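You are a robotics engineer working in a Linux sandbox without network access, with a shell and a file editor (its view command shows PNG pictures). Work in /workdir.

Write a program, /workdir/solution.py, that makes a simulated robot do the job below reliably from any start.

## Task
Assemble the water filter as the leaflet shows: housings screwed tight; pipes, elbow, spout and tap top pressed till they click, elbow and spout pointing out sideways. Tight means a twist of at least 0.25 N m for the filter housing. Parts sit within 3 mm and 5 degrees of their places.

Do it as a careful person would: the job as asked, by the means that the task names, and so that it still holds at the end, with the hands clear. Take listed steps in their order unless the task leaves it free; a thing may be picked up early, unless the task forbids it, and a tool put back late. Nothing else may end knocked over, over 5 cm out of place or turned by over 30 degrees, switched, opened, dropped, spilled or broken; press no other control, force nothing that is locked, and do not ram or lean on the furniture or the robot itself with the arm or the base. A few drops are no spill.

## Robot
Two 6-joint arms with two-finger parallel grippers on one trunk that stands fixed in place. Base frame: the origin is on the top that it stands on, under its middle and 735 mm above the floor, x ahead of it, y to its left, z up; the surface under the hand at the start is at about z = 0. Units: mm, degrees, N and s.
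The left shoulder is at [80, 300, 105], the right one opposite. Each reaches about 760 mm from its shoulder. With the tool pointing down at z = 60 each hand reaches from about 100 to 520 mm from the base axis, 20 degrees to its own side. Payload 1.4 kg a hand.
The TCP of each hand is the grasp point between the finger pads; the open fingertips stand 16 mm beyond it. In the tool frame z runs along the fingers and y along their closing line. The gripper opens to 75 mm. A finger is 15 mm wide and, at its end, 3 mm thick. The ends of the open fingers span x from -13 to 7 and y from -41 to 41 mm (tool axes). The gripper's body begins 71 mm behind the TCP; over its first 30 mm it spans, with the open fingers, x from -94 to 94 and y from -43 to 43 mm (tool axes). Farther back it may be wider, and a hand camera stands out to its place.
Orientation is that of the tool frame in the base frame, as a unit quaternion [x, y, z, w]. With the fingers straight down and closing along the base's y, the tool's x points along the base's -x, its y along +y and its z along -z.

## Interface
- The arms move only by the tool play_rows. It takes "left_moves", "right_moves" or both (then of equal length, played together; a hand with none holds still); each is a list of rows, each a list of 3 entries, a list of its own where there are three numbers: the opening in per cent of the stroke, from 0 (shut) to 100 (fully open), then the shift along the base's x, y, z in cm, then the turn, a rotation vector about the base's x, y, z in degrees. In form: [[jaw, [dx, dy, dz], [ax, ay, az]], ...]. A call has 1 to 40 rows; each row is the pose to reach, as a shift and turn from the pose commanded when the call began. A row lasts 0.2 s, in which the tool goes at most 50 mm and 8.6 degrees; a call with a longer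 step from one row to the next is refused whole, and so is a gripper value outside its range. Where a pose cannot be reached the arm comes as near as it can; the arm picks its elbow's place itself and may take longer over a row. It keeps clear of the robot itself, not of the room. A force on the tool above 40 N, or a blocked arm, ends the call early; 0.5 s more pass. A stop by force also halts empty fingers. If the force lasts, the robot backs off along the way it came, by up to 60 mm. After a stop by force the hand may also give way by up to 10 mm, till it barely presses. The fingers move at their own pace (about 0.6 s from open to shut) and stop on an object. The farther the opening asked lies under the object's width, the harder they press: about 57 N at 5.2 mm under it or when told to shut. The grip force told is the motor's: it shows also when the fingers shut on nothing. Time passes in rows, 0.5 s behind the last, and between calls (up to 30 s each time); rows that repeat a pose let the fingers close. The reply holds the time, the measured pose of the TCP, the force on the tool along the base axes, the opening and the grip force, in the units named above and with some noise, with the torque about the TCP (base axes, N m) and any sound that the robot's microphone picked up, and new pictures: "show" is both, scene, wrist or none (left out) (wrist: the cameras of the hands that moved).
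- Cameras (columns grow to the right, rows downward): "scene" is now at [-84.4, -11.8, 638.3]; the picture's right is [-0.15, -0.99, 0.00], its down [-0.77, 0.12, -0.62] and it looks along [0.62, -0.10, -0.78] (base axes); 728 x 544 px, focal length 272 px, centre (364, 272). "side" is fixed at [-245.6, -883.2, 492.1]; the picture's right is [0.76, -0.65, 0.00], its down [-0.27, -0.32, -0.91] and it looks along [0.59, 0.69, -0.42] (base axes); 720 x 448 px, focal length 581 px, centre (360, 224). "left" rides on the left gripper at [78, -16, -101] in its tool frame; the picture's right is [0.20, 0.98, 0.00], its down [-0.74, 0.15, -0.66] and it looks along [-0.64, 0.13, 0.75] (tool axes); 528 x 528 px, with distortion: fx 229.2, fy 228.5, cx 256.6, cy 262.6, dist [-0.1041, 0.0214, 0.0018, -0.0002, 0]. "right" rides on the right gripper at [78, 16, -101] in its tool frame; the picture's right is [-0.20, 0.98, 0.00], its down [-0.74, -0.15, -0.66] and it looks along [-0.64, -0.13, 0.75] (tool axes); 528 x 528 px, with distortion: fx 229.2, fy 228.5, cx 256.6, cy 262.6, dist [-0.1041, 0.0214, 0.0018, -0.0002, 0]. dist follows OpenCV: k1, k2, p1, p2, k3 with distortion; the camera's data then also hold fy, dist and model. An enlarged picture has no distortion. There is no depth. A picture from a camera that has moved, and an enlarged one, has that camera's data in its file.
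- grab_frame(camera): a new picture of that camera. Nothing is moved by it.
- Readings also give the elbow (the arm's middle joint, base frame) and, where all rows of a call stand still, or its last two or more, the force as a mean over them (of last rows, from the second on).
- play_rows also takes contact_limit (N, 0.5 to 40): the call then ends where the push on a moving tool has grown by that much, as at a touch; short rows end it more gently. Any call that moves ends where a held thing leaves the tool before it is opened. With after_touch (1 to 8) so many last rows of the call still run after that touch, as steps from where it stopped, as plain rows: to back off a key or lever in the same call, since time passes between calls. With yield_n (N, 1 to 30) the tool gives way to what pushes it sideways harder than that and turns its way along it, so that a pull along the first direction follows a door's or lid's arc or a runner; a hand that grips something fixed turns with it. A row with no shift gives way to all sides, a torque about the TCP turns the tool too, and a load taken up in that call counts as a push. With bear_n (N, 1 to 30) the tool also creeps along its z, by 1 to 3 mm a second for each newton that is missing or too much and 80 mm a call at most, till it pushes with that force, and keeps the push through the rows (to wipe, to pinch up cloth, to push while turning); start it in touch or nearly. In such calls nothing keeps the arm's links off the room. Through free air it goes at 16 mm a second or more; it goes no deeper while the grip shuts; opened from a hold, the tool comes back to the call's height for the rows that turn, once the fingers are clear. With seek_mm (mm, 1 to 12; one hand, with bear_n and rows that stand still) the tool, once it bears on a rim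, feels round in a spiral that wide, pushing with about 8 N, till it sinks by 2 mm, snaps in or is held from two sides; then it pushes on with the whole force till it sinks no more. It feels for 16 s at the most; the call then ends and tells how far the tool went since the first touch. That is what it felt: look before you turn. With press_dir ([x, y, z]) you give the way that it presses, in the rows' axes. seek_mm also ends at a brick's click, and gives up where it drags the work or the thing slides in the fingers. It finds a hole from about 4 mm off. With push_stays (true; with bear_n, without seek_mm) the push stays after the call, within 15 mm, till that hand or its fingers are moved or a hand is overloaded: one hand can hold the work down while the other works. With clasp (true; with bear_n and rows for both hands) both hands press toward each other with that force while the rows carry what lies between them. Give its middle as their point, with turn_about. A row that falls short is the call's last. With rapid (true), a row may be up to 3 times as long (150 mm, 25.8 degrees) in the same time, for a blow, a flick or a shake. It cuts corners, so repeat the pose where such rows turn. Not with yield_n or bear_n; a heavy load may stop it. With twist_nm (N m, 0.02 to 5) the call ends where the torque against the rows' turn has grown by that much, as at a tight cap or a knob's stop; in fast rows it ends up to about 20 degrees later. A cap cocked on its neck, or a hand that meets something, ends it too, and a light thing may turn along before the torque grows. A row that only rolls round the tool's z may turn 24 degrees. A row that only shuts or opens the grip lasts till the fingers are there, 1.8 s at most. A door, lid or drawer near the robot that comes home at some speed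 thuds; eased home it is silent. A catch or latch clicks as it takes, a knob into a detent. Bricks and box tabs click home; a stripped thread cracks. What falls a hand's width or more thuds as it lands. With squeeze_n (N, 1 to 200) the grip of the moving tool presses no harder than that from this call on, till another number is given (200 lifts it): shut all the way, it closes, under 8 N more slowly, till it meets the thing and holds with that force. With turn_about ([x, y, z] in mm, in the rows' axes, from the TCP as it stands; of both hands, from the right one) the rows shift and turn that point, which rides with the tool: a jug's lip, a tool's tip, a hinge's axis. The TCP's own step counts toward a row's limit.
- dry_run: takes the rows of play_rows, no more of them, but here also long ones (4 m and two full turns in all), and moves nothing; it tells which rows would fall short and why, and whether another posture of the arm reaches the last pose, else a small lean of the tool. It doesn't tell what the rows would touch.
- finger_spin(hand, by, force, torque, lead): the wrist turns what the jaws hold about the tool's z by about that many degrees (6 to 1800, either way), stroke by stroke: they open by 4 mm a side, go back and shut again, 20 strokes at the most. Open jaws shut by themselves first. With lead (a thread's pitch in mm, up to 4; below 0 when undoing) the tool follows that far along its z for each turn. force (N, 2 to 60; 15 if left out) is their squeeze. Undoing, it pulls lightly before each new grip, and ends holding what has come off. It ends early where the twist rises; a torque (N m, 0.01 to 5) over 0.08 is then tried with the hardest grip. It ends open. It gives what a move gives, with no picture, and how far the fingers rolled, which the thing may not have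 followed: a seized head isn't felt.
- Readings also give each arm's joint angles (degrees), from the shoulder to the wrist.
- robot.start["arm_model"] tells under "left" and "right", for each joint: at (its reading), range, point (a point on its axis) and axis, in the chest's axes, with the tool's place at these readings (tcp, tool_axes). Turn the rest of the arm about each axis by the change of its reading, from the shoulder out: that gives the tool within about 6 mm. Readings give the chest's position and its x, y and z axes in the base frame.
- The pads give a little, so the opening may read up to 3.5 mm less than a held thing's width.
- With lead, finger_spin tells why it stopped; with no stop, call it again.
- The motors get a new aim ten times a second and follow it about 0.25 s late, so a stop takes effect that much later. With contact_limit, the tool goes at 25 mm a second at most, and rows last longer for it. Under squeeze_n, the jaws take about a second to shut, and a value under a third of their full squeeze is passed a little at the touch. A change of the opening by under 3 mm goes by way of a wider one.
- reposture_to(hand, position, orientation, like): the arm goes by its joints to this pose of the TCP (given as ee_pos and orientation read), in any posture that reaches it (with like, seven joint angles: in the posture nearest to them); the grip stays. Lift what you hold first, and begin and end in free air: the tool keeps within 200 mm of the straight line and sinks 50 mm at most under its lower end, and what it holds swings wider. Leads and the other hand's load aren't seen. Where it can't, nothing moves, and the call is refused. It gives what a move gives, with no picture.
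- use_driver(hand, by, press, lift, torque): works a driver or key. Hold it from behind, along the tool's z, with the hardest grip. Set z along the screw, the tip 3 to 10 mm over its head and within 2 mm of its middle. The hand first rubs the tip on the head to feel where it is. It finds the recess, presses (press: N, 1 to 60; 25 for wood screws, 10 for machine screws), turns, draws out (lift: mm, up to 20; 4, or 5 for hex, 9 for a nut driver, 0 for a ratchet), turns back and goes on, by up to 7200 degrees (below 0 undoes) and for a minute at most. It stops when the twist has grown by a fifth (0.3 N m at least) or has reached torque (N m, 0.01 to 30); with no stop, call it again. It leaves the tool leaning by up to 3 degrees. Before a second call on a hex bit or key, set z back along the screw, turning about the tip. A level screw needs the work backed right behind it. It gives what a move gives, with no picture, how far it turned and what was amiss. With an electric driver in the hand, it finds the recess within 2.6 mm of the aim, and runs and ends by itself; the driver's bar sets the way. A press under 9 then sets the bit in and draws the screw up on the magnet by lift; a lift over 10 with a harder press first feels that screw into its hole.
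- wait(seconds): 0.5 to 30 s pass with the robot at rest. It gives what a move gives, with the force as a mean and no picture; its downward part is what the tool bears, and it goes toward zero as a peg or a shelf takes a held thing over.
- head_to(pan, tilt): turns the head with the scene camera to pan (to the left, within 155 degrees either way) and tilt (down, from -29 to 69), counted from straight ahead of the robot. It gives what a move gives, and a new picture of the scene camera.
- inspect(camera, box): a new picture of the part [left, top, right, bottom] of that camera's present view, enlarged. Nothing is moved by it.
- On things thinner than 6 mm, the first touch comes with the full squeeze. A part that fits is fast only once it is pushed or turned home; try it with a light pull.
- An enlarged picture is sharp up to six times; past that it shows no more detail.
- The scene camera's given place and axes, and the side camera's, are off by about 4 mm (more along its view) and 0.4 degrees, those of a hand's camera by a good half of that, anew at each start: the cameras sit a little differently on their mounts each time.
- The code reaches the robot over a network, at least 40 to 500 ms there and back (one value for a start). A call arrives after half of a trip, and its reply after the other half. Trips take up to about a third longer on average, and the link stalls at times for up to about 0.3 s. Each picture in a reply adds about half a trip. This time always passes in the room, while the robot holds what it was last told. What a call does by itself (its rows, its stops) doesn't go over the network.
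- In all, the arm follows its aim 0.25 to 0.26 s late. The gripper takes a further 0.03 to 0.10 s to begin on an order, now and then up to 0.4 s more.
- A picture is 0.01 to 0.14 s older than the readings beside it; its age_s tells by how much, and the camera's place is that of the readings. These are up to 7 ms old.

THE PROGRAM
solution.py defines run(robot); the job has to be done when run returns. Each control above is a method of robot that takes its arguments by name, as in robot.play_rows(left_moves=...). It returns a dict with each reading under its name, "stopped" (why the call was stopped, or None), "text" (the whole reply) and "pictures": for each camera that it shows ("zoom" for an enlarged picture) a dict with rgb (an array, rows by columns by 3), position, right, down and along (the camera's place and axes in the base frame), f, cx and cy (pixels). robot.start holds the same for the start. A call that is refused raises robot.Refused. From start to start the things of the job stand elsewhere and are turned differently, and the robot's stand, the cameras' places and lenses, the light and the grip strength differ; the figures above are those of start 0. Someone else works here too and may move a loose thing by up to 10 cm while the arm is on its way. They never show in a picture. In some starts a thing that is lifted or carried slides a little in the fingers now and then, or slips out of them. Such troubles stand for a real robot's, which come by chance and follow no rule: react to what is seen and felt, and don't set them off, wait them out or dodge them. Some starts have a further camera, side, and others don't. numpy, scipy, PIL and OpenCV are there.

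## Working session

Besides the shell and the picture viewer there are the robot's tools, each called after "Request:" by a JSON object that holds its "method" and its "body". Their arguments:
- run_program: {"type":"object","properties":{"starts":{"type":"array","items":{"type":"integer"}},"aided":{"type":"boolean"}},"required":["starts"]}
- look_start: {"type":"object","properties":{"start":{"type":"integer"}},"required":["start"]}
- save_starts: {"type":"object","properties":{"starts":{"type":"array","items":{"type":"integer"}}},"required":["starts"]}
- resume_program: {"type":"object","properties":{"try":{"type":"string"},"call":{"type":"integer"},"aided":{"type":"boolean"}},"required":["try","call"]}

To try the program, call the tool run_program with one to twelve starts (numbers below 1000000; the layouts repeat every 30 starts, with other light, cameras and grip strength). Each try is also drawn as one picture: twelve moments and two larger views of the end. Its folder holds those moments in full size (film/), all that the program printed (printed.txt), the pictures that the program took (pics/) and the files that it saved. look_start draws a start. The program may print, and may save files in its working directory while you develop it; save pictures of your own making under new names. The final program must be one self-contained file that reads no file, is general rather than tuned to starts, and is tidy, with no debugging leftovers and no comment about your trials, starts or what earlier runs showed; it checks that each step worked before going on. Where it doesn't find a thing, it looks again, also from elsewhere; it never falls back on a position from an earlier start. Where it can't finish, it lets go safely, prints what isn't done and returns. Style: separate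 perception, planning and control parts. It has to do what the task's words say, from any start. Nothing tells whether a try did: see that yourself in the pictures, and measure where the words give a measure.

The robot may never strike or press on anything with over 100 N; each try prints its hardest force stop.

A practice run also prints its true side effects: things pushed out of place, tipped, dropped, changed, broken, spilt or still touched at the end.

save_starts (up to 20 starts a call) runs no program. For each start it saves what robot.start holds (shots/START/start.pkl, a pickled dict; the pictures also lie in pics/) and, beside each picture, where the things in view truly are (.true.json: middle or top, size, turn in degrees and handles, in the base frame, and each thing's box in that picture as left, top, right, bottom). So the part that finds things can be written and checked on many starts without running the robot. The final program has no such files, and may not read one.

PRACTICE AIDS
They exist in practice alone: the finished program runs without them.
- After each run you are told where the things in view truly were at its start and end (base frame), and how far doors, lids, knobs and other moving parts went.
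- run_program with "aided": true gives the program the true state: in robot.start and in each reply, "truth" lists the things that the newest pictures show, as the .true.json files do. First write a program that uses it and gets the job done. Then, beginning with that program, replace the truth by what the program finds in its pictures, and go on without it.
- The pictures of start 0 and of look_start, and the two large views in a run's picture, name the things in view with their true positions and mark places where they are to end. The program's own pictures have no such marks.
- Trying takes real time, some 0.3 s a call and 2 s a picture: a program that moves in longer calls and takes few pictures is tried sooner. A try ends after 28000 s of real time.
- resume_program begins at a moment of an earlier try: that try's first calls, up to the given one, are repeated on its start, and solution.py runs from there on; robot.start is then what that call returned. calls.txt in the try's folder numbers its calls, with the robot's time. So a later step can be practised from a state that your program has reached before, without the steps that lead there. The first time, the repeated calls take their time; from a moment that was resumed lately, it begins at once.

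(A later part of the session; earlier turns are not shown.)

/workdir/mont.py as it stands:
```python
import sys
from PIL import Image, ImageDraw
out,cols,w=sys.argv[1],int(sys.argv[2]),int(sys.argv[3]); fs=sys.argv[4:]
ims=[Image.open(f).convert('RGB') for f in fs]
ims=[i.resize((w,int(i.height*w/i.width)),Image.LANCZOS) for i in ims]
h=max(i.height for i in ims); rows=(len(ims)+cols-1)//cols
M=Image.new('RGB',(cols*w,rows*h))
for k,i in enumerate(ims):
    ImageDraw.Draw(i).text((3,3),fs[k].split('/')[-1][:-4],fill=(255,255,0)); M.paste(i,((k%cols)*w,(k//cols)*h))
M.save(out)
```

```bash
cd /workdir; awk '/^STEP 8 /,/^STEP 9 /' runs/021_start21/log.txt | grep -E "STEP|leg|onward|examined|burden|blocker|anyhow|FAILED|held|gripped" | cut -c1-170 | head -70
```

```text
STEP 8 top guide [call 260 t 576 cpu 61 mem 322]
  leg left 11.84 stop tilt 40 > 11 w 32.00 at [198.8 -54.7 15.9] [call 260 t 576 cpu 62 mem 322]
   examined top guide (1.54) moved [0.48 0.50 0.86] 0.65
   gripped 30.30 of 32.00
   held 0.85 [0.40 -0.66 -0.80] [-0.20 0.10 0.44] #108
  onward 10.65 stop [346.6 164.7 15.4] [0.66 0.00 0.75]
   held 0.78 [-0.58 -0.20 0.38] [-0.18 0.02 -0.25] #109
  leg left 10.84 stop tilt 27 > 15 w 32.00 at [340.0 160.8 24.0] [call 274 t 608 cpu 68 mem 322]
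   examined top guide (1.22) moved [1.52 0.27 -0.42] 0.73
   gripped 30.30 of 32.00
   held 0.78 [-0.81 -0.51 -0.43] [1.28 0.39 0.58] #111
  onward 9.25 stop [196.6 -7.90 3.40] [0.66 0.00 0.75]
   held 0.81 [0.21 -0.36 0.44] [-0.20 -0.07 0.37] #112
  leg left 12.69 stop tilt 12 > 30 w 32.00 at [190.6 -3.44 12.0] [call 289 t 641 cpu 73 mem 322]
   examined top guide (1.37) moved [-1.20 0.61 0.12] 1.17
  leg left 13.82 stop tilt 20 > 30 w 32.00 at [189.4 -2.83 12.1] [call 291 t 644 cpu 75 mem 322]
   examined top guide (1.36) moved [0.06 -0.92 0.20] 0.59
   gripped 30.50 of 32.00
   held 0.81 [0.61 -0.88 -0.26] [-1.12 0.57 -0.91] #115
  onward 10.88 stop [445.0 40.9 12.0] [0.00 0.00 1.00]
   held 0.80 [-1.35 -0.48 0.53] [-0.16 -0.08 -0.18] #116
  leg left 11.34 stop tilt 30 > 30 w 32.00 at [445.4 41.3 23.5] [call 305 t 680 cpu 83 mem 322]
   examined top guide (1.43) moved [-0.23 -1.30 -0.85] 0.06
   gripped 30.60 of 32.00
   held 0.66 [-1.93 -0.36 1.40] [-0.70 -0.28 -0.00] #118
  onward 9.22 stop [190.0 -4.09 0.00] [0.00 0.00 1.00]
   held 0.67 [-0.64 0.27 -0.16] [1.04 0.02 1.56] #119
  leg left 12.65 stop tilt 15 > 26 w 32.00 at [190.2 -3.25 11.5] [call 319 t 716 cpu 88 mem 322]
   examined top guide (0.00 1.13) moved [-10.9 -68.7 -0.41] 0.59
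   gripped 30.40 of 32.00
   held 0.69 [-3.05 -0.80 0.55] [-0.26 0.62 0.30] #122
  onward 10.65 stop [346.6 164.7 15.4] [-0.57 0.33 0.75]
   held 0.72 [-0.15 -0.28 0.11] [0.57 0.09 0.85] #123
  leg left 10.84 stop tilt 27 > 15 w 32.00 at [339.5 161.6 24.2] [call 337 t 766 cpu 95 mem 322]
   examined top guide (1.21) moved [2.81 2.46 -0.07] 2.07
   gripped 30.40 of 32.00
   held 0.77 [-0.77 -0.48 0.02] [0.27 0.25 0.05] #125
  onward 9.23 stop [196.6 -7.90 3.40] [0.57 -0.33 0.75]
   held 0.82 [0.44 0.05 0.10] [-0.05 0.26 0.01] #126
  leg left 13.04 stop tilt 29 > 15 w 32.00 at [190.9 -3.92 12.2] [call 353 t 805 cpu 101 mem 322]
   examined top guide (1.26) moved [-2.32 -3.44 -0.40] 14.30
   gripped 30.50 of 32.00
   held 0.71 [-1.10 -0.94 1.83] [2.86 -0.10 -1.60] #128
  onward 10.48 stop [190.0 -229.1 0.00] [0.00 0.00 1.00]
   held 0.70 [0.18 0.38 -0.45] [-0.02 -0.40 0.42] #129
  leg left 17.54 stop tilt 45 > 45 w 32.00 at [190.9 -229.7 11.5] [call 370 t 855 cpu 119 mem 322]
   examined top guide (1.43) moved [-0.79 0.33 0.40] 0.07
  leg left 22.33 stop tilt 30 > 11 w 32.00 at [190.1 -229.4 11.9] [call 372 t 868 cpu 123 mem 322]
FAILED 8
STEP 9 housing [call 375 t 884 cpu 123 mem 322]
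```

```bash
cd /workdir; awk '/^STEP 16 /,/^STEP 17 /' runs/021_start23/log.txt | grep -E "STEP|leg|onward|examined|burden|blocker|anyhow|FAILED|TROUBLE" | cut -c1-170 | head -60; echo; awk '/^STEP 16 /,/^STEP 17 /' runs/021_start28/log.txt | grep -E "STEP|leg|onward|examined|burden|blocker|anyhow|FAILED|TROUBLE" | cut -c1-170 | head -60
```

```text
STEP 16 spout [call 659 t 1485 cpu 99 mem 328]
   examined spout (0.00 0.00) moved [0.00 0.00 0.00] 0.00
 TROUBLE there is no way to bring the spout to its place [call 665 t 1505 cpu 103 mem 479]
   examined spout (0.00 0.00) moved [0.00 0.00 0.00] 0.00
 TROUBLE there is no way to bring the spout to its place [call 682 t 1537 cpu 110 mem 479]
   examined spout (0.00 0.76 0.00) moved [-1.02 19.5 21.8] 174.96
   examined spout (0.00 0.00) moved [0.00 0.00 0.00] 0.00
   examined spout (0.00 0.00) moved [0.00 0.00 0.00] 0.00
   examined spout (0.00 0.73 0.00) moved [-28.7 -26.8 -10.2] 141.40
   examined spout (0.00 0.00) moved [0.00 0.00 0.00] 0.00
   examined spout (0.00 0.00) moved [0.00 0.00 0.00] 0.00
   examined spout (0.00 0.00) moved [0.00 0.00 0.00] 0.00
   examined spout (0.00 0.00) moved [0.00 0.00 0.00] 0.00
   examined spout (0.00 0.00) moved [0.00 0.00 0.00] 0.00
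   examined spout (0.00 0.00) moved [0.00 0.00 0.00] 0.00
   examined spout (0.00 0.00) moved [0.00 0.00 0.00] 0.00
   examined spout (0.73 0.00 0.00) moved [-0.27 -41.5 -19.5] 5.40
   examined spout (0.00 0.00) moved [0.00 0.00 0.00] 0.00
   examined spout (0.00 0.00) moved [0.00 0.00 0.00] 0.00
   examined spout (0.00 0.76 0.00) moved [37.4 -2.33 1.41] 20.77
FAILED 16
STEP 17 tap top [call 850 t 2014 cpu 180 mem 479]

STEP 16 spout [call 728 t 1507 cpu 130 mem 317]
  leg right 7.34 final tilt 8 > 74 w 9.40 at [249.7 -152.1 49.4] [call 728 t 1507 cpu 132 mem 472]
   examined spout (0.00 0.00) moved [0.00 0.00 0.00] 0.00
 TROUBLE the spout is not where it was [call 732 t 1522 cpu 134 mem 472]
   examined spout (0.00 0.00) moved [0.00 0.00 0.00] 0.00
   examined spout (0.00 0.00) moved [0.00 0.00 0.00] 0.00
   examined spout (0.00 0.00) moved [0.00 0.00 0.00] 0.00
   examined spout (0.00 0.00) moved [0.00 0.00 0.00] 0.00
   examined spout (0.68 0.00 0.00) moved [-19.2 -32.1 6.12] 167.41
   examined spout (0.00 0.00) moved [0.00 0.00 0.00] 0.00
   examined spout (0.00 0.00) moved [0.00 0.00 0.00] 0.00
   examined spout (0.00 0.00) moved [0.00 0.00 0.00] 0.00
   examined spout (0.76 0.00 0.00) moved [-9.05 2.88 -3.99] 9.02
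   examined spout (0.00 0.00) moved [0.00 0.00 0.00] 0.00
   examined spout (0.00 0.00) moved [0.00 0.00 0.00] 0.00
   examined spout (0.00 0.00) moved [0.00 0.00 0.00] 0.00
   examined spout (0.00 0.00) moved [0.00 0.00 0.00] 0.00
   examined spout (0.00 0.00) moved [0.00 0.00 0.00] 0.00
   examined spout (0.00 0.00) moved [0.00 0.00 0.00] 0.00
FAILED 16
STEP 17 tap top [call 923 t 2038 cpu 221 mem 472]
```

```bash
cd /workdir; cat src/s40_finding.py | sed -n 1,250p
```

```text
from s30_vision import *  #DEV

# ======================================================================================
# PERCEPTION, HIGH LEVEL: the model of the table, and finding things in pictures.
# ======================================================================================

FAINT = 0.68
# How far a sighting is in doubt: clear, faint and not yet looked at from close by, or faint even from there.
CLEAR, UNCHECKED, UNCLEAR = range(3)


class Part:
    """One part: loose, held, or in a place on the base. T is its pose in the robot's frame.
    finished: nothing is left to do to it. wound: by how much it has been screwed on. misses: failed tries to take it."""

    def __init__(self, kind, T, doubt=CLEAR):
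        self.kind, self.T, self.doubt, self.place, self.held = kind, T, doubt, None, False
        self.finished, self.wound, self.misses = False, 0.0, 0

    @property
    def middle(self):
        return apply(self.T, self.kind.shape.middle)

    def solid(self):
        return self.kind.body.moved(self.T)

    def screen(self):
        return self.kind.shape.opaque.moved(self.T)


class World:
    """What is known of the things on the table. holders: the pose of the board as a hand last saw its holders.
    refuted: (kind, point) of sightings that a close look did not bear out. shunned: tool poses that gave trouble."""

    def __init__(self, board):
        self.board, self.holders, self.base, self.parts = board, board, None, []
        self.refuted, self.shunned = [], []
        self.fixed = [TABLE_BLOCK] + ROBOT_SOLIDS + [solid.moved(board) for solid in BOARD_SOLIDS]
        self.floors = [TABLE_BLOCK, self.fixed[1 + len(ROBOT_SOLIDS)]]
        self.fittings = ROBOT_SOLIDS + [solid.moved(board) for solid in BOARD_SOLIDS[1:-2]]

    def set_base(self, T):
        self.base = T
        for part in self.parts:
            if part.place is not None:
                part.T = T @ part.place

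    def standing(self, without=()):
        return [part for part in self.parts if not part.held and part not in without]

    def loose(self, kind=None, doubt=UNCLEAR):
        return [part for part in self.standing() if part.place is None and kind in (None, part.kind) and part.doubt <= doubt]

    def refute(self, part):
        self.parts.remove(part)
        self.refuted.append((part.kind, part.middle))

    def touching(self, part):
        """The loose parts that lie against a part."""
        skin = apply(part.T, part.kind.hull)
        return [near for near in self.loose() if near is not part and near.solid().distance(skin).min() < 5.0]

    def burdens(self, part):
        """The loose parts that would be lifted along with a part."""
        swept = apply(part.T, part.kind.hull) + np.arange(0.0, 45.0, 3.0)[:, None, None] * EZ
        others = [near for near in self.loose() if near is not part and norm(near.middle - part.middle) < 200.0]
        gaps = [near.solid().distance(swept.reshape(-1, 3)).reshape(len(swept), -1).min(1) for near in others]
        return [near for near, gap in zip(others, gaps) if gap.min() < min(gap[0] - 1.0, -2.0)]

    def base_solids(self):
        return [] if self.base is None else [BASE_BLOCK.moved(self.base), BASE.rods.moved(self.base)]

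    def obstacles(self, without=()):
        return Obstacles(self.fixed + self.base_solids() + [part.solid() for part in self.standing(without)])

    def screens(self, without=(), base=True):
        """The solids that can hide something."""
        solids = [part.screen() for part in self.standing(without)]
        return solids + self.fittings[-4:] + (self.base_solids() if base else [])

    def familiar(self, without=()):
        """The solids whose edges are accounted for."""
        return (self.fittings + [BOARD_RIM.moved(self.board), BASE_RIM.moved(self.base), BASE.rods.moved(self.base)]
                + [part.solid() for part in self.standing(without) if part.doubt == CLEAR])

    def floor(self, points):
        """The height of the table or of the board under points."""
        low, high = BOARD_BLOCK.bounds()
        local = points[..., :2] - self.board[:2, 3]
        return BOARD_TOP * ((local > low[:2]) & (local < high[:2])).all(-1)

    def over_base(self, points):
        return (np.abs(apply(inverse(self.base), points)[..., :2]) < BASE_BLOCK.bounds()[1][:2]).all(-1)

    def fixture(self, on_base):
        return self.base if on_base else self.holders

    def fixture_screens(self, on_base):
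        return self.screens(base=False) if on_base else [part.screen() for part in self.standing()] + self.base_solids()

    def sockets(self, kind):
        return ([self.base @ socket for socket in BASE_SOCKETS.get(kind, [])]
                + [self.holders @ socket for socket in BOARD_SOCKETS.get(kind, [])])

    def socket_under(self, part):
        """The pose of a loose part that stands in a socket, turned as it is; None if it does not."""
        for socket in self.sockets(part.kind):
            local = inverse(socket) @ part.T
            if norm(local[:3, 3] * (1.0, 1.0, 0.5)) < 7.0 and local[2, 2] > 0.9:
                return socket @ turn(2, math.atan2(local[1, 0] - local[0, 1], local[0, 0] + local[1, 1]))

    def intruders(self, kind, place):
        """The loose parts in the room that a part needs on its way down into a place."""
        column = np.concatenate([apply(lifted(place, rise * EZ), kind.hull) for rise in (0.0, kind.hover / 2, kind.hover)])
        return [part for part in self.loose() if part.solid().distance(column).min() < 1.0]

    def settled(self, part):
        """The pose in which a part comes to rest when it is let go in a socket or just over the table."""
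        socketed, T = self.socket_under(part), part.kind.levelled(part.T)
        if socketed is not None:
            return socketed
        return lifted(T, (self.floor(part.middle) - apply(T, part.kind.corners)[:, 2].min()) * EZ)

    def on_table(self, points, margin=0.0):
        local = points[..., :2] - self.board[:2, 3]
        return (points[..., 0] > 20.0) & (local[..., 0] < 370.0) & (np.abs(local[..., 1]) < TABLE_HALF_WIDTH - margin)


def from_above(view, height, low, high, step):
    """The colours of a level plane as a map (rows along x), and where on it each cell lies."""
    x, y = np.meshgrid(np.arange(low[0], high[0], step), np.arange(low[1], high[1], step), indexing="ij")
    cells = np.stack([x, y, np.full_like(x, height)], -1)
    return sample(view.colours(), view.project(cells)), cells


def rough_board(view):
    """The board is the tan rectangle on the grey table."""
    colours, cells = from_above(view, BOARD_TOP, (60, -1000), (700, 1000), 4.0)
    tan = np.log((colours[..., 0] + 5) / (colours[..., 2] + 5))
    tan = np.where(np.abs(tan) > 0.55, 0.0, tan).astype(np.float32)
    low, high = BOARD_BLOCK.bounds()
    rim, depth, width = 10, 70, round((high[1] - low[1]) / 4)
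    pattern = np.full((rim + depth, width + 2 * rim), -1.0, np.float32)
    pattern[rim:, rim:-rim] = 0.0
    pattern[rim:, rim:-rim] = -pattern.sum() / (depth * width)
    match = cv2.filter2D(tan, -1, pattern, anchor=(0, 0))[:-rim - depth, :-width - 2 * rim]
    row, column = np.unravel_index(match.argmax(), match.shape)
    return pose(position=cells[row + rim, column + rim] - (low[0] + 2, low[1] + 2, 0))


def white_balance(view, board):
    """The leaflet's paper tells the colour of the light."""
    across, up = np.meshgrid(np.linspace(-430, -30, 40), np.linspace(0.05, 0.6, 12))
    paper = np.stack([177 + 153 * up, across, 264 * up], -1).reshape(1, -1, 3)
    colours = sample(view.colours(), view.project(apply(board, paper[0]))[None])[0]
    white = np.median(colours[colours.sum(1) >= np.median(colours.sum(1))], 0)
    return np.clip(white / white[1], 0.85, 1.15)


def measure_board(views, rough):
    """Fits the board, which is level and square to the robot. Returns its pose and the correction of the camera."""
    seen, _ = fit_pose(rough, lambda T: [Outline(v, BOARD, T) for v in views], rough, information(12.0, 0.6),
                       widths=(14.0, 9.0, 6.0, 3.0, 1.5, 1.0))
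    eye = pose(position=views[0].eye)
    board = eye @ pose(seen[:3, :3].T) @ inverse(eye) @ seen
    board[2, 3] = BOARD_TOP
    return board, board @ inverse(seen)


def quality(outlines, slack=1.5):
    """The share of outlines that lies on edges, and the evidence (mm of edge) that this gives."""
    found, length = sum(outline.tally(slack) for outline in outlines) + np.array([0.0, 1e-6])
    return found / length, found - 0.3 * length


def base_guesses(view, world):
    """Likely poses of the base, a white slab with dark necks, in a view of the whole table."""
    step, size = 4.0, 101
    top = world.board[:3, 3] + (0, 0, BASE_HEIGHT)
    colours, cells = from_above(view, top[2], top[:2] - (400, 700), top[:2] + (370, 700), step)
    white = np.log(colours.min(-1) + 10) + np.log(0.6 + 0.4 * tint_likeness(colours, NEUTRAL))
    flat = cells.reshape(-1, 3)
    unseen = view.covered(world.fittings[:6]).astype(np.float32)
    unseen = (sample(unseen, view.project(cells)) > 0) | ~world.on_table(flat).reshape(white.shape)
    white = np.where(unseen, np.median(white[~unseen]), white).astype(np.float32)
    grid = np.stack(np.meshgrid(*[(np.arange(size) - size // 2) * step] * 2, indexing="ij"), -1)
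    guesses = []
    for yaw in np.arange(0, 360, 5) * DEG:
        local = grid @ turn(2, yaw)[:2, :2]
        border = (np.abs(local) - (165, 70)).max(-1)
        necks = np.min([norm(local - xy) for xy in NECKS], 0) < 22
        light, dark = (border < -3) & ~necks, (border > 8) & (border < 28)
        pattern = light / light.sum() - 0.6 * dark / dark.sum() - 0.4 * necks / necks.sum()
        match = cv2.filter2D(white, -1, pattern.astype(np.float32), borderType=cv2.BORDER_REPLICATE)
        guesses.append((match.max(), pose(position=flat[match.argmax()]) @ turn(2, yaw)))
    guesses.sort(key=lambda guess: -guess[0])
    chosen = []
    for _, T in guesses:
        if all(norm(difference(T, C) * (1, 1, 1, 150, 150, 150)) > 35 for C in chosen):
            chosen.append(T)
    return chosen[:4] + [chosen[0] @ turn(2, math.pi)]


def fit_base(views, world, T, firmness, widths):
    screens = world.screens(base=False)
    outlines_at = lambda T: [Outline(view, BASE, T, screens) for view in views]
    T, gained = fit_pose(T, outlines_at, T, firmness, widths)
    return T, gained, quality(outlines_at(T))


def find_base(wide, views, world):
    """The pose of the base, or None."""
    firmness, halves = information((15.0, 15.0, 2.0), (1.2, 1.2, 5.0)), [view.halved() for view in views]
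    fits = [fit_base(halves, world, T, firmness, (8.0, 5.0, 3.0, 1.5)) for T in base_guesses(wide, world)]
    T, _, (share, _) = fit_base(views, world, max(fits, key=lambda fit: fit[2][1])[0], firmness, (3.0, 1.5, 1.0))
    return T if share > 0.4 else None


@functools.lru_cache(maxsize=None)
def attitudes(kind):
    """The ways in which a loose part may be turned about its middle, closely enough for a search:
    the number of the rest or lean, the rotation, and the height of the middle."""
    shape, chosen = search_shape(kind), []
    count = 4 * int(np.clip(round(shape.reach / 6), 3, 15))
    for group, rest in enumerate(kind.rests[:1] if kind is SPOUT else kind.rests + kind.leans):
        for T in turn(2, np.arange(count) * 2 * math.pi / count) @ rest @ pose(position=-shape.middle):
            if all(kind.apart(T, C)[1] > 1.2 * math.pi / count for g, C, _ in chosen if g == group):
                chosen.append((group, T, -apply(T, shape.skin)[:, 2].min()))
    return chosen


def search_shape(kind):
    return SPOUT_STEM if kind is SPOUT else kind.shape


def search_maps(view, kind, known):
    """The view's edges as far as they could be those of the part."""
    maps = view.edge_maps(2)
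    if kind.colour in VIVID:
        width = 2 * round((9.0 if kind is PIPE else 1.0) / view.table_scale()) + 5
        likeness = np.where(known, 0.0, view.tint(kind.colour)).astype(np.float32)
        maps = (maps * (0.2 + 0.8 * cv2.dilate(likeness, np.ones((width, width), np.uint8)))).astype(np.uint8)
    return np.where(known, np.uint8(70), maps)


def standing_at(view, world, attitude, pixel):
    """The pose of a part that has its middle at a pixel and stands on the base, the board or the table."""
    _, T, height = attitude
    high = view.on_plane(pixel, height + world.base[2, 3])[0]
    if world.over_base(high):
```

```bash
cd /workdir; cat src/s40_finding.py | sed -n 250,480p
```

```text
    if world.over_base(high):
        return lifted(T, high)
    return lifted(T, view.on_plane(pixel, height + world.floor(view.on_plane(pixel, height + BOARD_TOP)[0]))[0])


def likely_spots(view, kind, world, known, region, count):
    """Where the part's outline fits the view's edges best: scores and points. known and region are masks."""
    shape, maps = search_shape(kind), search_maps(view, kind, known)
    width, span = (max(3, round(min(shape.reach, most) / view.table_scale())) for most in (32.0, 52.0))
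    density = lambda mask, half=width: cv2.blur((mask & ~known).astype(np.float32), (2 * half + 1,) * 2)
    if kind.colour in VIVID:
        region = region & (density(view.tint(kind.colour) > 0.5, span) > 0.03)
    else:
        region = region & (density(maps.max(0) > 110) > 0.1) & (density(view.tint(kind.colour) > 0.5) > 0.2)
    stride = 2 if shape.reach < 40 else 3
    pixels = np.argwhere(region[::stride, ::stride])[:, ::-1] * stride
    cells = (pixels // 122) @ (1, 100)
    scores, choices, ways = np.zeros(len(pixels)), np.zeros(len(pixels), int), attitudes(kind)
    for name in np.unique(cells):
        members = np.nonzero(cells == name)[0]
        centre = pixels[members].mean(0).round()
        for k, way in enumerate(ways):
            outline = Outline(view, shape, standing_at(view, world, way, centre), None, max(3.5, shape.reach / 10))
            found = outline.search(pixels[members] - centre, maps)
            choices[members[found > scores[members]]] = k
            scores[members] = np.maximum(scores[members], found)
    spots = []
    while len(spots) < count and len(scores) and scores.max() > 0.3:
        k = scores.argmax()
        spots.append((scores[k], apply(standing_at(view, world, ways[choices[k]], pixels[k]), shape.middle)))
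        scores[norm(pixels - pixels[k]) < 0.5 * width + 2] = 0.0
    return spots


def come_to_rest(kind, T, eye, ground):
    """The part moved along the line of sight to the lowest place where it is clear of the ground."""
    skin = apply(T, kind.shape.skin)
    skin = skin[np.argsort(skin[:, 2])[:300]] if kind is not SPOUT else skin[::3]
    ray = eye - skin.mean(0)
    ray = ray / max(ray[2], 0.2 * norm(ray))
    rises = -skin[:, 2].min() / ray[2] + np.arange(0.0, 62.0, 2.0)
    for lot in (rises[:12], rises[12:]):
        gaps = ground.gaps(skin + lot[:, None, None] * ray, far=2.0).min(1)
        if gaps.max() > -1.2:
            k = np.argmax(gaps > -1.2)
            return lifted(T, ray * (lot[k] - gaps[k]))
    return lifted(T, ray * (rises[0] + BOARD_TOP))


def best_views(views, point, reach, count):
    """The views that have a point farthest inside them."""
    room = [min(view.project(point).min(), (view.size - view.project(point)).min()) * view.pixel_size(point)
            - 200.0 * view.hidden(point[None])[0] for view in views]
    return [views[k] for k in np.argsort(room)[::-1][:count] if room[k] > -0.5 * reach - 200.0]


class Resting:
    """Fits a kind of part, as it rests among the things of the world, to a view. A fit is its pose, the share of
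    its outline seen, and the evidence. without: known parts that may be this very part."""

    def __init__(self, view, kind, world, without=()):
        self.view, self.kind = view, kind
        self.ground, self.screens = world.obstacles(without), world.screens(without)
        self.familiar = view.covered(world.familiar(without), int(np.clip(2.0 / view.table_scale(), 2, 8)))

    def novelty(self, outline):
        """The share of the edges under an outline that no known thing accounts for."""
        found = outline.support() * outline.lengths()
        x, y = np.round(outline.pixels).astype(int).T
        return found[~self.familiar[y, x]].sum() / (found.sum() + 1e-6)

    def shows_colour(self, T):
        """Whether the part's own colour, if it has a vivid one, shows where it is thought to lie."""
        region = self.view.covered([self.kind.body.moved(T)], 4) & ~self.familiar
        return self.kind.colour in VIVID and (self.view.tint(self.kind.colour)[region] > 0.5).sum() > 0.08 * region.sum() + 30

    def fit(self, T, tilt, widths=((3.0, 2.0), (1.5, 1.0)), shape=None):
        """The fit from a rough pose, which may be tilted by about so many degrees."""
        view, kind, shape = self.view, self.kind, shape or self.kind.shape
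        centred = pose(position=shape.middle)
        outlines_at = lambda M: [Outline(view, shape, M @ inverse(centred), self.screens)]
        expected = T
        for stage in widths:
            M = come_to_rest(kind, T, view.eye, self.ground) @ centred
            firmness = information((8.0, 8.0, 1.5), 1.0, frame_along(view.eye - M[:3, 3]))
            firmness[3:, 3:] = information(1.0, (tilt, tilt, 15.0))[3:, 3:]
            T = fit_pose(M, outlines_at, pose(expected[:3, :3], M[:3, 3]), firmness, stage)[0] @ inverse(centred)
        outline, = outlines_at(T @ centred)
        share, evidence = quality([outline])
        sunk = self.ground.gaps(apply(T, kind.hull)).min()
        trust = (np.interp(outline.share, (0.0, 0.3, 0.55), (0.0, 0.75, 1.0)) * ramp(sunk, -8.0, -4.0)
                 * np.interp(self.novelty(outline), (0.25, 0.6), (0.6, 1.0)))
        if kind is TRIM:
            # Seen edge-on it is a colourless rectangle, which any straight lines pass for.
            trust *= ramp(abs(T[:3, 2] @ unit(view.eye - T[:3, 3])), 0.15, 0.4)
        return T, share * trust, min(evidence, evidence * trust)

    def levelled(self, fit):
        """A fit in which the part lies flat, unless the one given is clearly better."""
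        flat = self.kind.levelled(fit[0])
        if self.kind.apart(flat, fit[0])[1] > 22 * DEG:
            return fit
        T, share, evidence = self.fit(flat, 0.3)
        return (T, max(share, fit[1]), max(evidence, fit[2])) if share > 0.9 * fit[1] else fit

    def socketed(self, socket, turns=np.arange(0, 360, 12)):
        """The fit of a part that stands in a socket, with a little play, and is turned by about one of some angles."""
        view, shape, maps = self.view, self.kind.shape, self.view.edge_maps(3)
        outlines_at = lambda T: [Outline(view, shape, T, self.screens)]
        shifts = np.array(list(itertools.product(range(-6, 7, 2), repeat=2)))
        starts = sorted(socket @ turn(2, turns * DEG), key=lambda T: -outlines_at(T)[0].search(shifts, maps).max())
        poses = [fit_pose(T, outlines_at, T, information(1.0, (2.0, 2.0, 20.0)), (6.0, 4.0, 2.5, 1.5, 1.0))[0] for T in starts[:4]]
        return max(((T, *quality(outlines_at(T))) for T in poses), key=lambda fit: fit[2])

    def with_hook(self, T):
        """With the spout's stem found, tries its hook all the way round."""
        maps, tried = self.view.edge_maps(3), []
        shifts = np.array(list(itertools.product(range(-6, 7, 2), repeat=2)))
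        for roll in np.arange(0, 360, 12) * DEG:
            rolled = T @ turn(2, roll)
            for pitch in {0.0, math.asin(np.clip(-rolled[2, 0] * 0.42 - rolled[2, 2], 0.0, 1.0))}:
                C = nudged(rolled, np.r_[0, 0, 0, pitch * unit(np.cross(rolled[:3, 2], EZ))])
                tried.append((Outline(self.view, SPOUT.shape, C, self.screens).search(shifts, maps).max(), C))
        tried.sort(key=lambda entry: -entry[0])
        return max((self.fit(C, 8.0, ((6.0, 3.0), (2.0, 1.2))) for _, C in tried[:4]), key=lambda fit: fit[2])


def coarsened(view, scale):
    """The view halved until a pixel on the table is about so many millimetres wide."""
    while view.table_scale() < scale:
        view = view.halved()
    return view


class Finder:
    """Looks for parts in a set of views, and on top of the base only if told to."""

    def __init__(self, views, world, on_base=False):
        self.views, self.world, self.on_base = views, world, bool(on_base)
        self.small = [coarsened(view, 0.9) for view in views]

    def spots(self, kind, count, known, near):
        found = []
        for view in self.small:
            grid = np.stack(np.meshgrid(*(np.arange(0, n, 4) for n in view.size)), -1)
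            region = self.world.on_table(view.on_plane(grid, 25.0))
            if near is not None:
                region &= norm(np.cross(view.rays(grid), near[0] - view.eye)) < near[1]
            region = np.kron(region.reshape(grid.shape[:2]), np.ones((4, 4), bool))[:view.size[1], :view.size[0]]
            if region.any():
                found += likely_spots(view, kind, self.world, view.covered(known + view.screens, 1), region, count)
        chosen = []
        for _, point in sorted(found, key=lambda spot: -spot[0]):
            if all(norm(np.cross(unit(point - self.views[0].eye), point - c)) > 9.0 for c in chosen):
                chosen.append(point)
        return chosen[:count]

    def identify(self, resting, point, known):
        """The best fit of a part round a point."""
        view, kind, shape = resting.view, resting.kind, search_shape(resting.kind)
        maps = view.made(("search", kind.name), lambda: search_maps(view, kind, view.covered(known, 0)))
        span = np.arange(-5, 6) * max(1, round(1.3 / view.pixel_size(point)))
        shifts, centre, best = np.array(list(itertools.product(span, span))), view.project(point), {}
        for way in attitudes(kind):
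            outline = Outline(view, shape, standing_at(view, self.world, way, centre), None, max(4.0, shape.reach / 7))
            found = outline.search(shifts, maps)
            best.setdefault(way[0], []).append((found.max(), centre + shifts[found.argmax()], way))
        ranked = [sorted(group, key=lambda entry: -entry[0]) for group in best.values()]
        tried = sorted((entry for group in ranked for entry in group[:2]), key=lambda entry: -entry[0])
        fits = []
        for score, pixel, way in tried[:4] + [entry for entry in tried[4:] if entry[2][0] == 0][:1]:
            if score >= 0.7 * tried[0][0]:
                T, stable = standing_at(view, self.world, way, pixel), way[0] < len(kind.rests)
                T, share, evidence = resting.fit(T, 4.0 if stable else 12.0, shape=shape)
                fits.append((T, share, evidence - (0.0 if stable else 4.0 + 0.08 * abs(evidence))))
        fit = max(fits, key=lambda fit: fit[2])
        if kind is SPOUT and fit[1] > 0.22:
            fit = resting.with_hook(fit[0])
        return resting.levelled(fit) if fit[1] > 0.25 else fit

    def candidates(self, kind, count, near=None, without=()):
        """Fits of a part, best first. near: (point, radius) narrows the search."""
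        world = self.world
        known = world.fittings + world.base_solids()[self.on_base:] + [part.screen() for part in world.standing(without)]
        rims = [BOARD_RIM.moved(world.board), BASE_RIM.moved(world.base)] * (kind.colour not in VIVID)
        resting = functools.lru_cache(maxsize=None)(lambda view: Resting(view, kind, world, without))
        fits = [self.identify(resting(view), point, known) for point in self.spots(kind, count, known + rims, near)
                for view in best_views(self.views, point, search_shape(kind).reach, 1)]
        fits += [resting(view).socketed(socket) for socket in world.sockets(kind)
                 if near is None or norm(apply(socket, kind.shape.middle) - near[0]) < near[1] + kind.shape.reach
                 for view in best_views(self.views, apply(socket, kind.shape.middle), 0.0, 1)]
        for view in self.views:
            view.release("search")
        return sorted((fit for fit in fits if fit[1] > FAINT * kind.sure), key=lambda fit: -fit[2])

    def add(self, kind, wanted, doubt, near):
        """Enters up to so many further parts of a kind into the world. Clear ones oust those in doubt."""
        world = self.world
        weaker = [part for part in world.loose() if part.doubt > doubt == CLEAR]
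        for T, share, _ in self.candidates(kind, 3 + 3 * wanted, near, weaker):
            part = Part(kind, T, CLEAR if share > kind.sure else UNCHECKED)
            refuted = sum(k is kind and norm(point - part.middle) < max(15.0, 0.6 * kind.shape.reach) for k, point in world.refuted)
            ousted = [known for known in world.standing() if coincide(part, known)]
            if wanted and part.doubt <= doubt and refuted <= (part.doubt == CLEAR) and all(known in weaker for known in ousted):
                part.share = share  #DEV
                world.parts = [known for known in world.parts if known not in ousted] + [part]
                wanted -= 1
        if not wanted and doubt == CLEAR:
            world.parts = [part for part in world.parts if part.kind is not kind or part not in weaker]

    def add_missing(self, near=None):
        """Clear sightings go first, so that a poor match of one kind cannot take the place of another."""
        for doubt in (CLEAR, UNCHECKED):
            for kind, wanted in missing_parts(self.world, doubt).items():
                self.add(kind, wanted, doubt, near)


def coincide(part, known):
    """Whether a part would take up the room of another."""
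    if part.kind is known.kind and norm(part.middle - known.middle) < 0.7 * min(part.kind.shape.reach, 40.0):
        return True
    return (known.solid().distance(apply(part.T, part.kind.hull)) < -0.5).mean() > 0.12


def missing_parts(world, doubt=UNCLEAR):
    """How many parts of each kind are not accounted for with at most some doubt, the most telling kinds first."""
    counts = {kind: sum(k is kind for k, _ in STEPS) - sum(part.kind is kind and part.doubt <= doubt for part in world.parts)
              for kind in (HOUSING, RESIN, RING, ELBOW, PIPE, TAP, SEDIMENT, CARBON, SPOUT, TRIM, GUIDE)}
    return {kind: count for kind, count in counts.items() if count > 0}
```

```bash
cd /workdir; for s in 23 28; do grep -E "^survey|tiles|search" runs/021_start$s/log.txt | cut -c1-700 | head -4; done; ls runs/021_start23/dbg | head -3; ls runs/021_start23
```

```text
   tiles #1
survey (hous[532,168,73]0.55 hous[489,384,73]0.53 hous[528,38,73]0.49 oran[196,424,50]0.79 seal[276,-224,22]0.89 seal[276,-394,22]0.88 seal[276,-309,22]0.86 elbo[488,-293,18]0.74 link[490,-218,29]0.58 link[194,-256,17]0.53 tap[399,-248,22]0.66 whit[242,71,62]0.72 blac[548,251,61]0.93 spou[136,594,32]0.50 trim[476,-42,17]0.66 top[476,271,23]0.80 top[227,191,23]0.66 top[294,248,24]0.57) missing ()
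   tiles #182
survey (tap[399,-248,22]0.66 spou[137,594,32]0.49) missing ()
   tiles #1
survey (hous[466,373,73]0.55 hous[472,139,73]0.54 hous[483,1,73]0.50 oran[311,415,50]0.72 seal[268,-448,22]0.88 seal[268,-278,22]0.85 seal[268,-363,22]0.84 elbo[163,-471,7]0.76 link[439,-547,17]0.68 link[229,-516,17]0.64 tap[387,-314,22]0.66 whit[538,291,62]0.85 blac[195,201,50]0.90 top[228,-115,23]0.74 top[230,-20,23]0.71 top[251,220,23]0.65 spou[255,-167,81]0.38) missing (trim ring)
  search [148.0 68.5 14.1] missing (spout trim ring) #23 [call 50 t 142 cpu 37 mem 317]
  search [391.2 244.8 24.0] missing (spout trim ring) #27 [call 58 t 158 cpu 43 mem 317]
001.jpg
002.jpg
003.jpg
calls.txt
ck
dbg
film
film.png
log.txt
pics
printed.txt
solution.py
```

```bash
cd /workdir; python3 mont.py v/m.png 2 800 runs/021_start23/film/$(ls runs/021_start23/film | tail -1) runs/021_start28/film/$(ls runs/021_start28/film | tail -1); ls runs/021_start23/film runs/021_start28/film | tr '\n' ' '; ls runs/021_start23/pics | head -20 | tr '\n' ' '
```

```text
runs/021_start23/film: 00_0s.png 01_72s.png 02_144s.png 03_235s.png 04_372s.png 05_582s.png 06_802s.png 07_1043s.png 08_1288s.png 09_1517s.png 10_1754s.png 11_2057s.png  runs/021_start28/film: 00_0s.png 01_73s.png 02_142s.png 03_218s.png 04_348s.png 05_542s.png 06_834s.png 07_1088s.png 08_1342s.png 09_1495s.png 10_1789s.png 11_2073s.png 000_left.json 000_left.png 000_right.json 000_right.png 000_scene.json 000_scene.png 000_side.json 000_side.png 007_scene.json 007_scene.png 008_scene.json 008_scene.png 009_zoom.json 009_zoom.png 010_zoom.json 010_zoom.png 011_zoom.json 011_zoom.png 012_zoom.json 012_zoom.png 
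```

View /workdir/runs/021_start28/film.png

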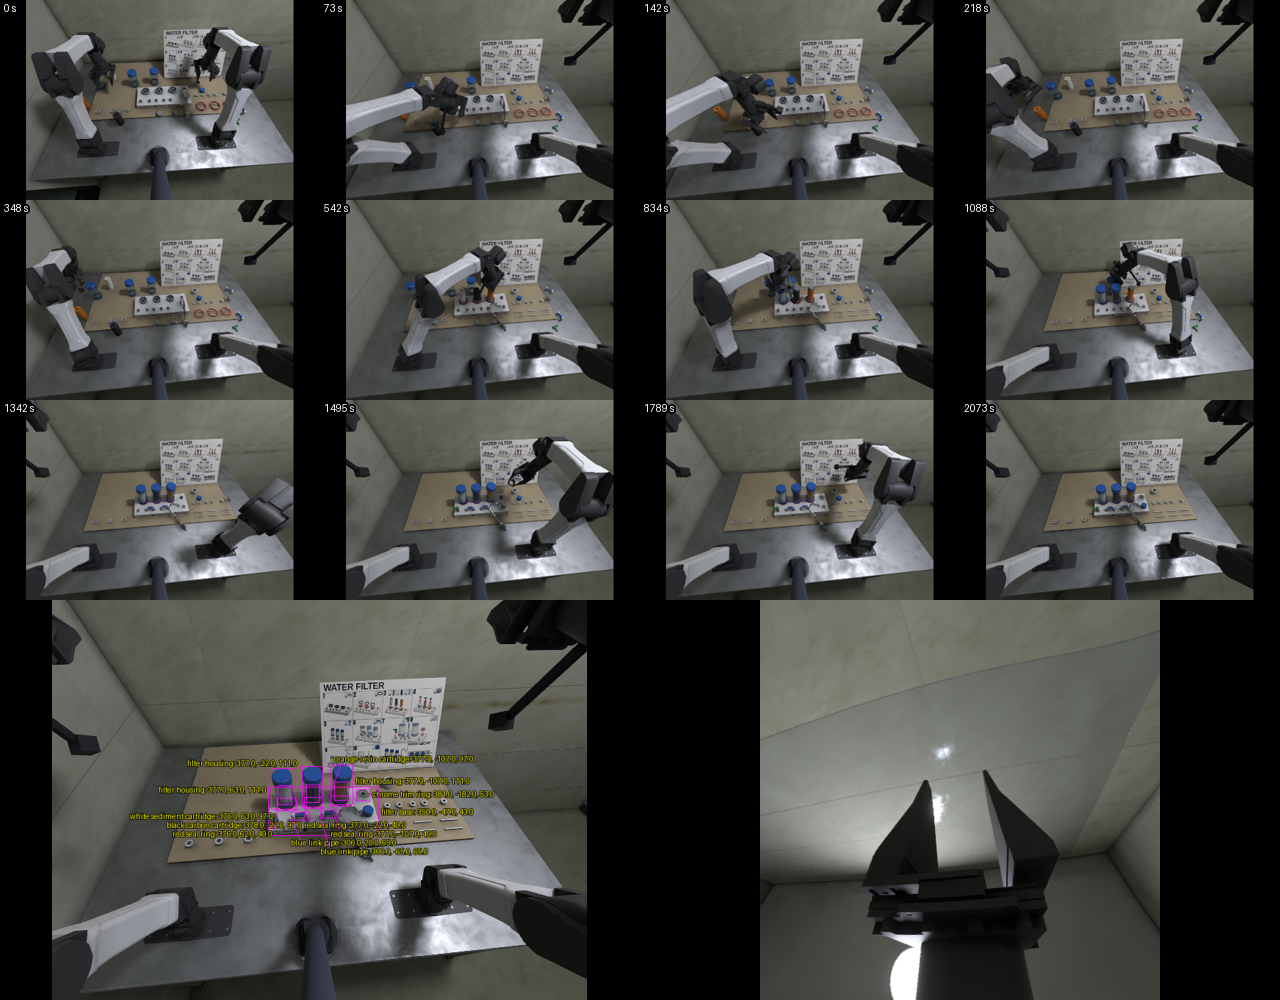

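```bash
cd /workdir; grep -n "tiles\|^survey" runs/021_start28/log.txt | cut -c1-260; grep -n -B3 -A3 "examined spout" runs/021_start28/log.txt | cut -c1-200 | head -70
```

```text
1:   tiles #1
2:survey (hous[466,373,73]0.55 hous[472,139,73]0.54 hous[483,1,73]0.50 oran[311,415,50]0.72 seal[268,-448,22]0.88 seal[268,-278,22]0.85 seal[268,-363,22]0.84 elbo[163,-471,7]0.76 link[439,-547,17]0.68 link[229,-516,17]0.64 tap[387,-314,22]0.66 whit[538,291,62]
663:   tiles #186
664:survey (elbo[303,99,66]0.76 tap[387,-314,22]0.66 trim[370,-508,15]0.52 spou[250,-152,49]0.43) missing ()
731:   tiles #216
732:survey (tap[387,-314,22]0.66) missing (spout)
819:   tiles #272
820:survey (tap[387,-314,22]0.66) missing (spout)
16-   not there False #21
17-   look prior 0.14 -51.25 ()
18-   not there False #22
19:   examined spout (0.00 0.00) moved [0.00 0.00 0.00] 0.00
20-  search [148.0 68.5 14.1] missing (spout trim ring) #23 [call 50 t 142 cpu 37 mem 317]
21-   look prior 0.15 -15.87 ()
22-   not there False #24
--
24-   sight 0.47 chi 0 [0.18 -0.03 -0.19] [-0.50 0.28 -0.17] #25
25-   look prior 0.31 3.15 ((0.34 17.45) (0.31 2.32))
26-   sight 0.46 chi 1 [0.18 6.23 0.37] [-0.21 0.58 -0.41] #26
27:   examined spout (0.00 0.89 0.81) moved [-0.26 63.4 -1.33] 179.36
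28-  search [391.2 244.8 24.0] missing (spout trim ring) #27 [call 58 t 158 cpu 43 mem 317]
29-   look prior 0.05 -114.56 ()
30-   not there False #28
31-   look prior 0.11 -55.39 ()
32-   not there False #29
33:   examined spout (0.00 0.00) moved [0.00 0.00 0.00] 0.00
34-  search [145.7 -572.5 12.0] missing (spout trim ring) #30 [call 67 t 182 cpu 47 mem 317]
35-   look prior 0.03 -117.48 ()
36-   not there False #31
--
38-   sight 0.28 chi 0 [-0.59 -0.20 -0.53] [0.11 -0.38 0.22] #32
39-   look prior 0.03 -114.66 ()
40-   not there False #33
41:   examined spout (0.00 0.75 0.00) moved [12.5 13.6 4.86] 179.45
42-  search [169.3 467.5 12.2] missing (spout trim ring) #34 [call 77 t 211 cpu 50 mem 317]
43-   look prior 0.13 -74.76 ()
44-   not there False #35
--
46-   sight 0.31 chi 0 [3.12 -1.39 1.45] [-0.01 -0.23 -0.28] #36
47-   look prior 0.09 -96.23 ()
48-   not there False #37
49:   examined spout (0.00 0.76 0.00) moved [-8.86 -11.8 -0.02] 10.35
50-  search [388.9 -577.8 13.0] missing (spout trim ring) #38 [call 87 t 232 cpu 55 mem 317]
51-   look prior 0.06 -122.37 ()
52-   not there False #39
53-   look prior 0.04 -122.67 ()
54-   not there False #40
55:   examined spout (0.00 0.00) moved [0.00 0.00 0.00] 0.00
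56-   look prior 0.67 83.56 ((0.68 73.98) (0.49 45.71))
57-   sight 0.68 chi 0 [-0.03 0.10 0.07] [0.23 -0.02 -0.01] #41
58-   examined trim ring (1.30) moved [-2.01 -0.27 0.11] 1.28
--
62-   not there False #44
63-   look prior 0.15 -62.55 ()
64-   not there False #45
65:   examined spout (0.00 0.00) moved [0.00 0.00 0.00] 0.00
66-  search [458.8 -196.1 28.2] missing (spout) #46 [call 108 t 295 cpu 64 mem 317]
67-   look prior 0.21 -39.42 ()
68-   not there False #47
--
70-   sight 0.34 chi 0 [-0.33 -0.30 0.36] [1.12 -0.03 0.95] #48
71-   look prior 0.20 -43.18 ((0.35 15.97))
72-   sight 0.23 chi 1 [2.43 -7.35 -0.39] [-1.48 0.74 -1.62] #49
73:   examined spout (0.00 0.80 0.83) moved [-4.94 40.7 3.28] 10.91
74-  search [383.9 -407.5 24.0] missing (spout) #50 [call 120 t 320 cpu 66 mem 317]
75-   look prior 0.04 -99.06 ()
76-   not there False #51
77-   look prior 0.11 -93.45 ()
78-   not there False #52
79:   examined spout (0.00 0.00) moved [0.00 0.00 0.00] 0.00
80-  search [204.6 280.1 18.4] missing (spout) #53 [call 128 t 339 cpu 69 mem 317]
81-   look prior 0.05 -131.72 ()
82-   not there False #54
83-   look prior 0.30 -1.55 ((0.41 36.16) (0.29 -5.14))
84-   sight 0.40 chi 0 [1.17 -0.30 0.27] [0.01 0.40 0.44] #55
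85:   examined spout (0.00 0.98) moved [33.3 0.02 0.69] 4.04
86-STEP 0 seal ring [call 132 t 348 cpu 70 mem 317]
87-  leg right 3.85 final tilt 15 > 15 w 59.00 at [267.8 -447.7 21.9] [call 134 t 354 cpu 71 mem 317]
```

```bash
cd /workdir; d=runs/021_start28/dbg; python3 mont.py v/m.png 4 400 $d/021.jpg $d/022.jpg $d/055.jpg $d/054.jpg $d/19[01].jpg $d/214.jpg $d/215.jpg; sed -n '/^STEP 16/,$p' runs/021_start28/log.txt | head -8 | cut -c1-200
```

```text
STEP 16 spout [call 728 t 1507 cpu 130 mem 317]
  leg right 7.34 final tilt 8 > 74 w 9.40 at [249.7 -152.1 49.4] [call 728 t 1507 cpu 132 mem 472]
   look prior 0.25 -20.06 ()
   not there False #214
   look prior 0.16 -55.27 ()
   not there False #215
   examined spout (0.00 0.00) moved [0.00 0.00 0.00] 0.00
 TROUBLE the spout is not where it was [call 732 t 1522 cpu 134 mem 472]
```

View /workdir/v/m.png

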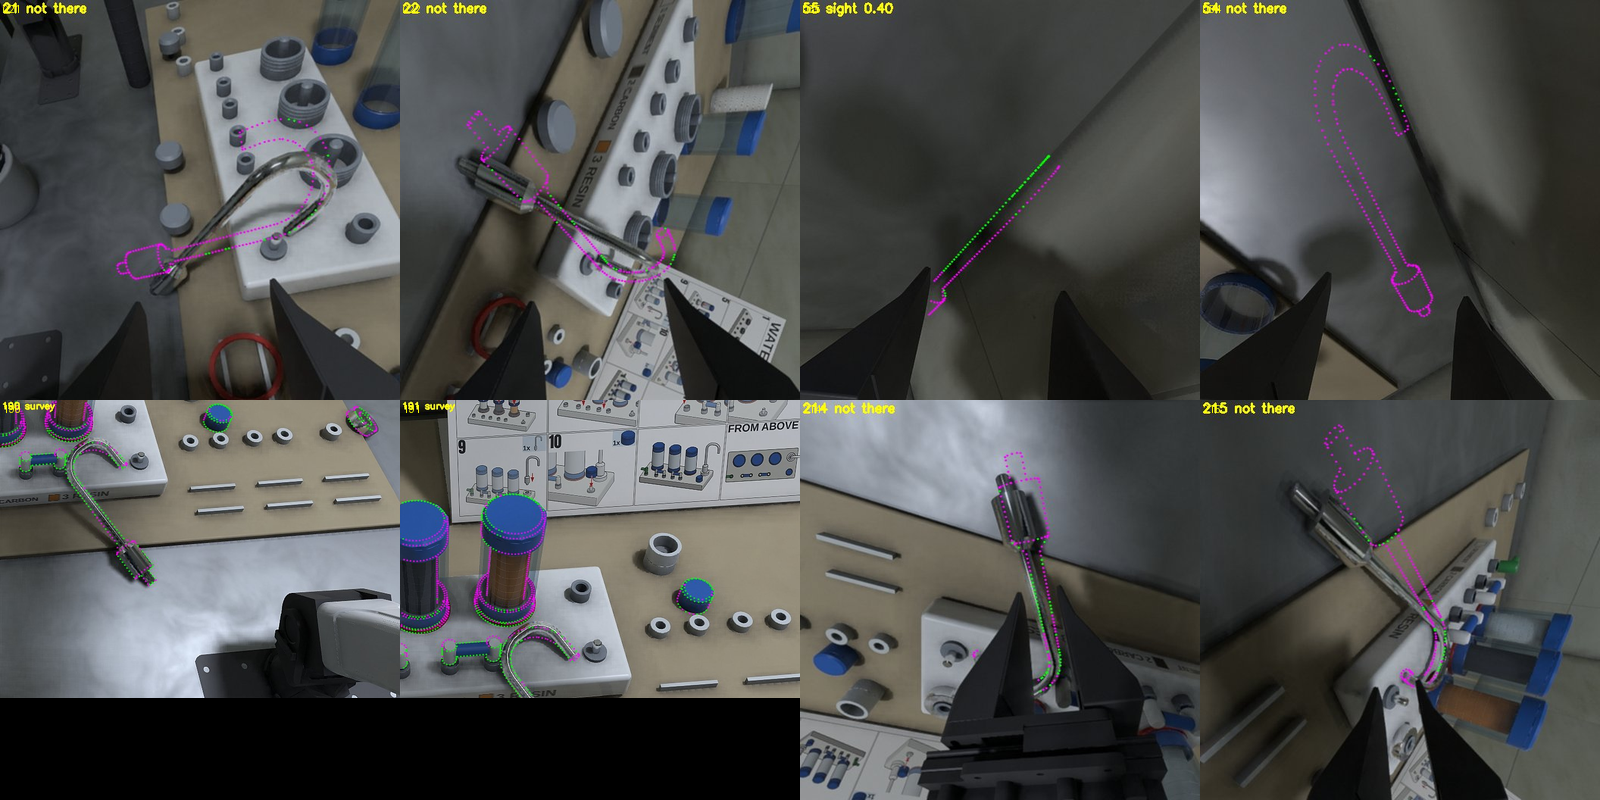

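```bash
cd /workdir; sed -n '/^STEP 16/,$p' runs/021_start23/log.txt | head -24 | cut -c1-200; d=runs/021_start23/dbg; python3 mont.py v/m.png 4 400 $d/00[1278].jpg $d/18[8-9].jpg $d/19[0-1].jpg; grep -n -i "spout" runs/021_start23/log.txt | head -5 | cut -c1-100
```

```text
STEP 16 spout [call 659 t 1485 cpu 99 mem 328]
   look prior 0.19 -47.86 ()
   not there False #180
   look prior 0.16 -65.54 ()
   not there False #181
   examined spout (0.00 0.00) moved [0.00 0.00 0.00] 0.00
 TROUBLE there is no way to bring the spout to its place [call 665 t 1505 cpu 103 mem 479]
   tiles #182
survey (tap[399,-248,22]0.66 spou[137,594,32]0.49) missing ()
   look prior 0.22 -34.39 ()
   not there False #190
   look prior 0.15 -68.62 ()
   not there False #191
   examined spout (0.00 0.00) moved [0.00 0.00 0.00] 0.00
 TROUBLE there is no way to bring the spout to its place [call 682 t 1537 cpu 110 mem 479]
   tiles #192
survey (tap[399,-248,22]0.66 spou[694,381,42]0.30) missing ()
   look prior 0.13 -64.28 ()
   not there False #200
   look prior 0.13 -75.85 ((0.32 6.07))
   sight 0.32 chi 1 [-1.67 4.18 2.21] [-1.82 0.01 -1.28] #201
   look prior 0.00 -26.78 ()
   not there False #202
   examined spout (0.00 0.76 0.00) moved [-1.02 19.5 21.8] 174.96
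698:STEP 16 spout [call 659 t 1485 cpu 99 mem 328]
703:   examined spout (0.00 0.00) moved [0.00 0.00 0.00] 0.00
704: TROUBLE there is no way to bring the spout to its place [call 665 t 1505 cpu 103 mem 479]
711:   examined spout (0.00 0.00) moved [0.00 0.00 0.00] 0.00
712: TROUBLE there is no way to bring the spout to its place [call 682 t 1537 cpu 110 mem 479]
```

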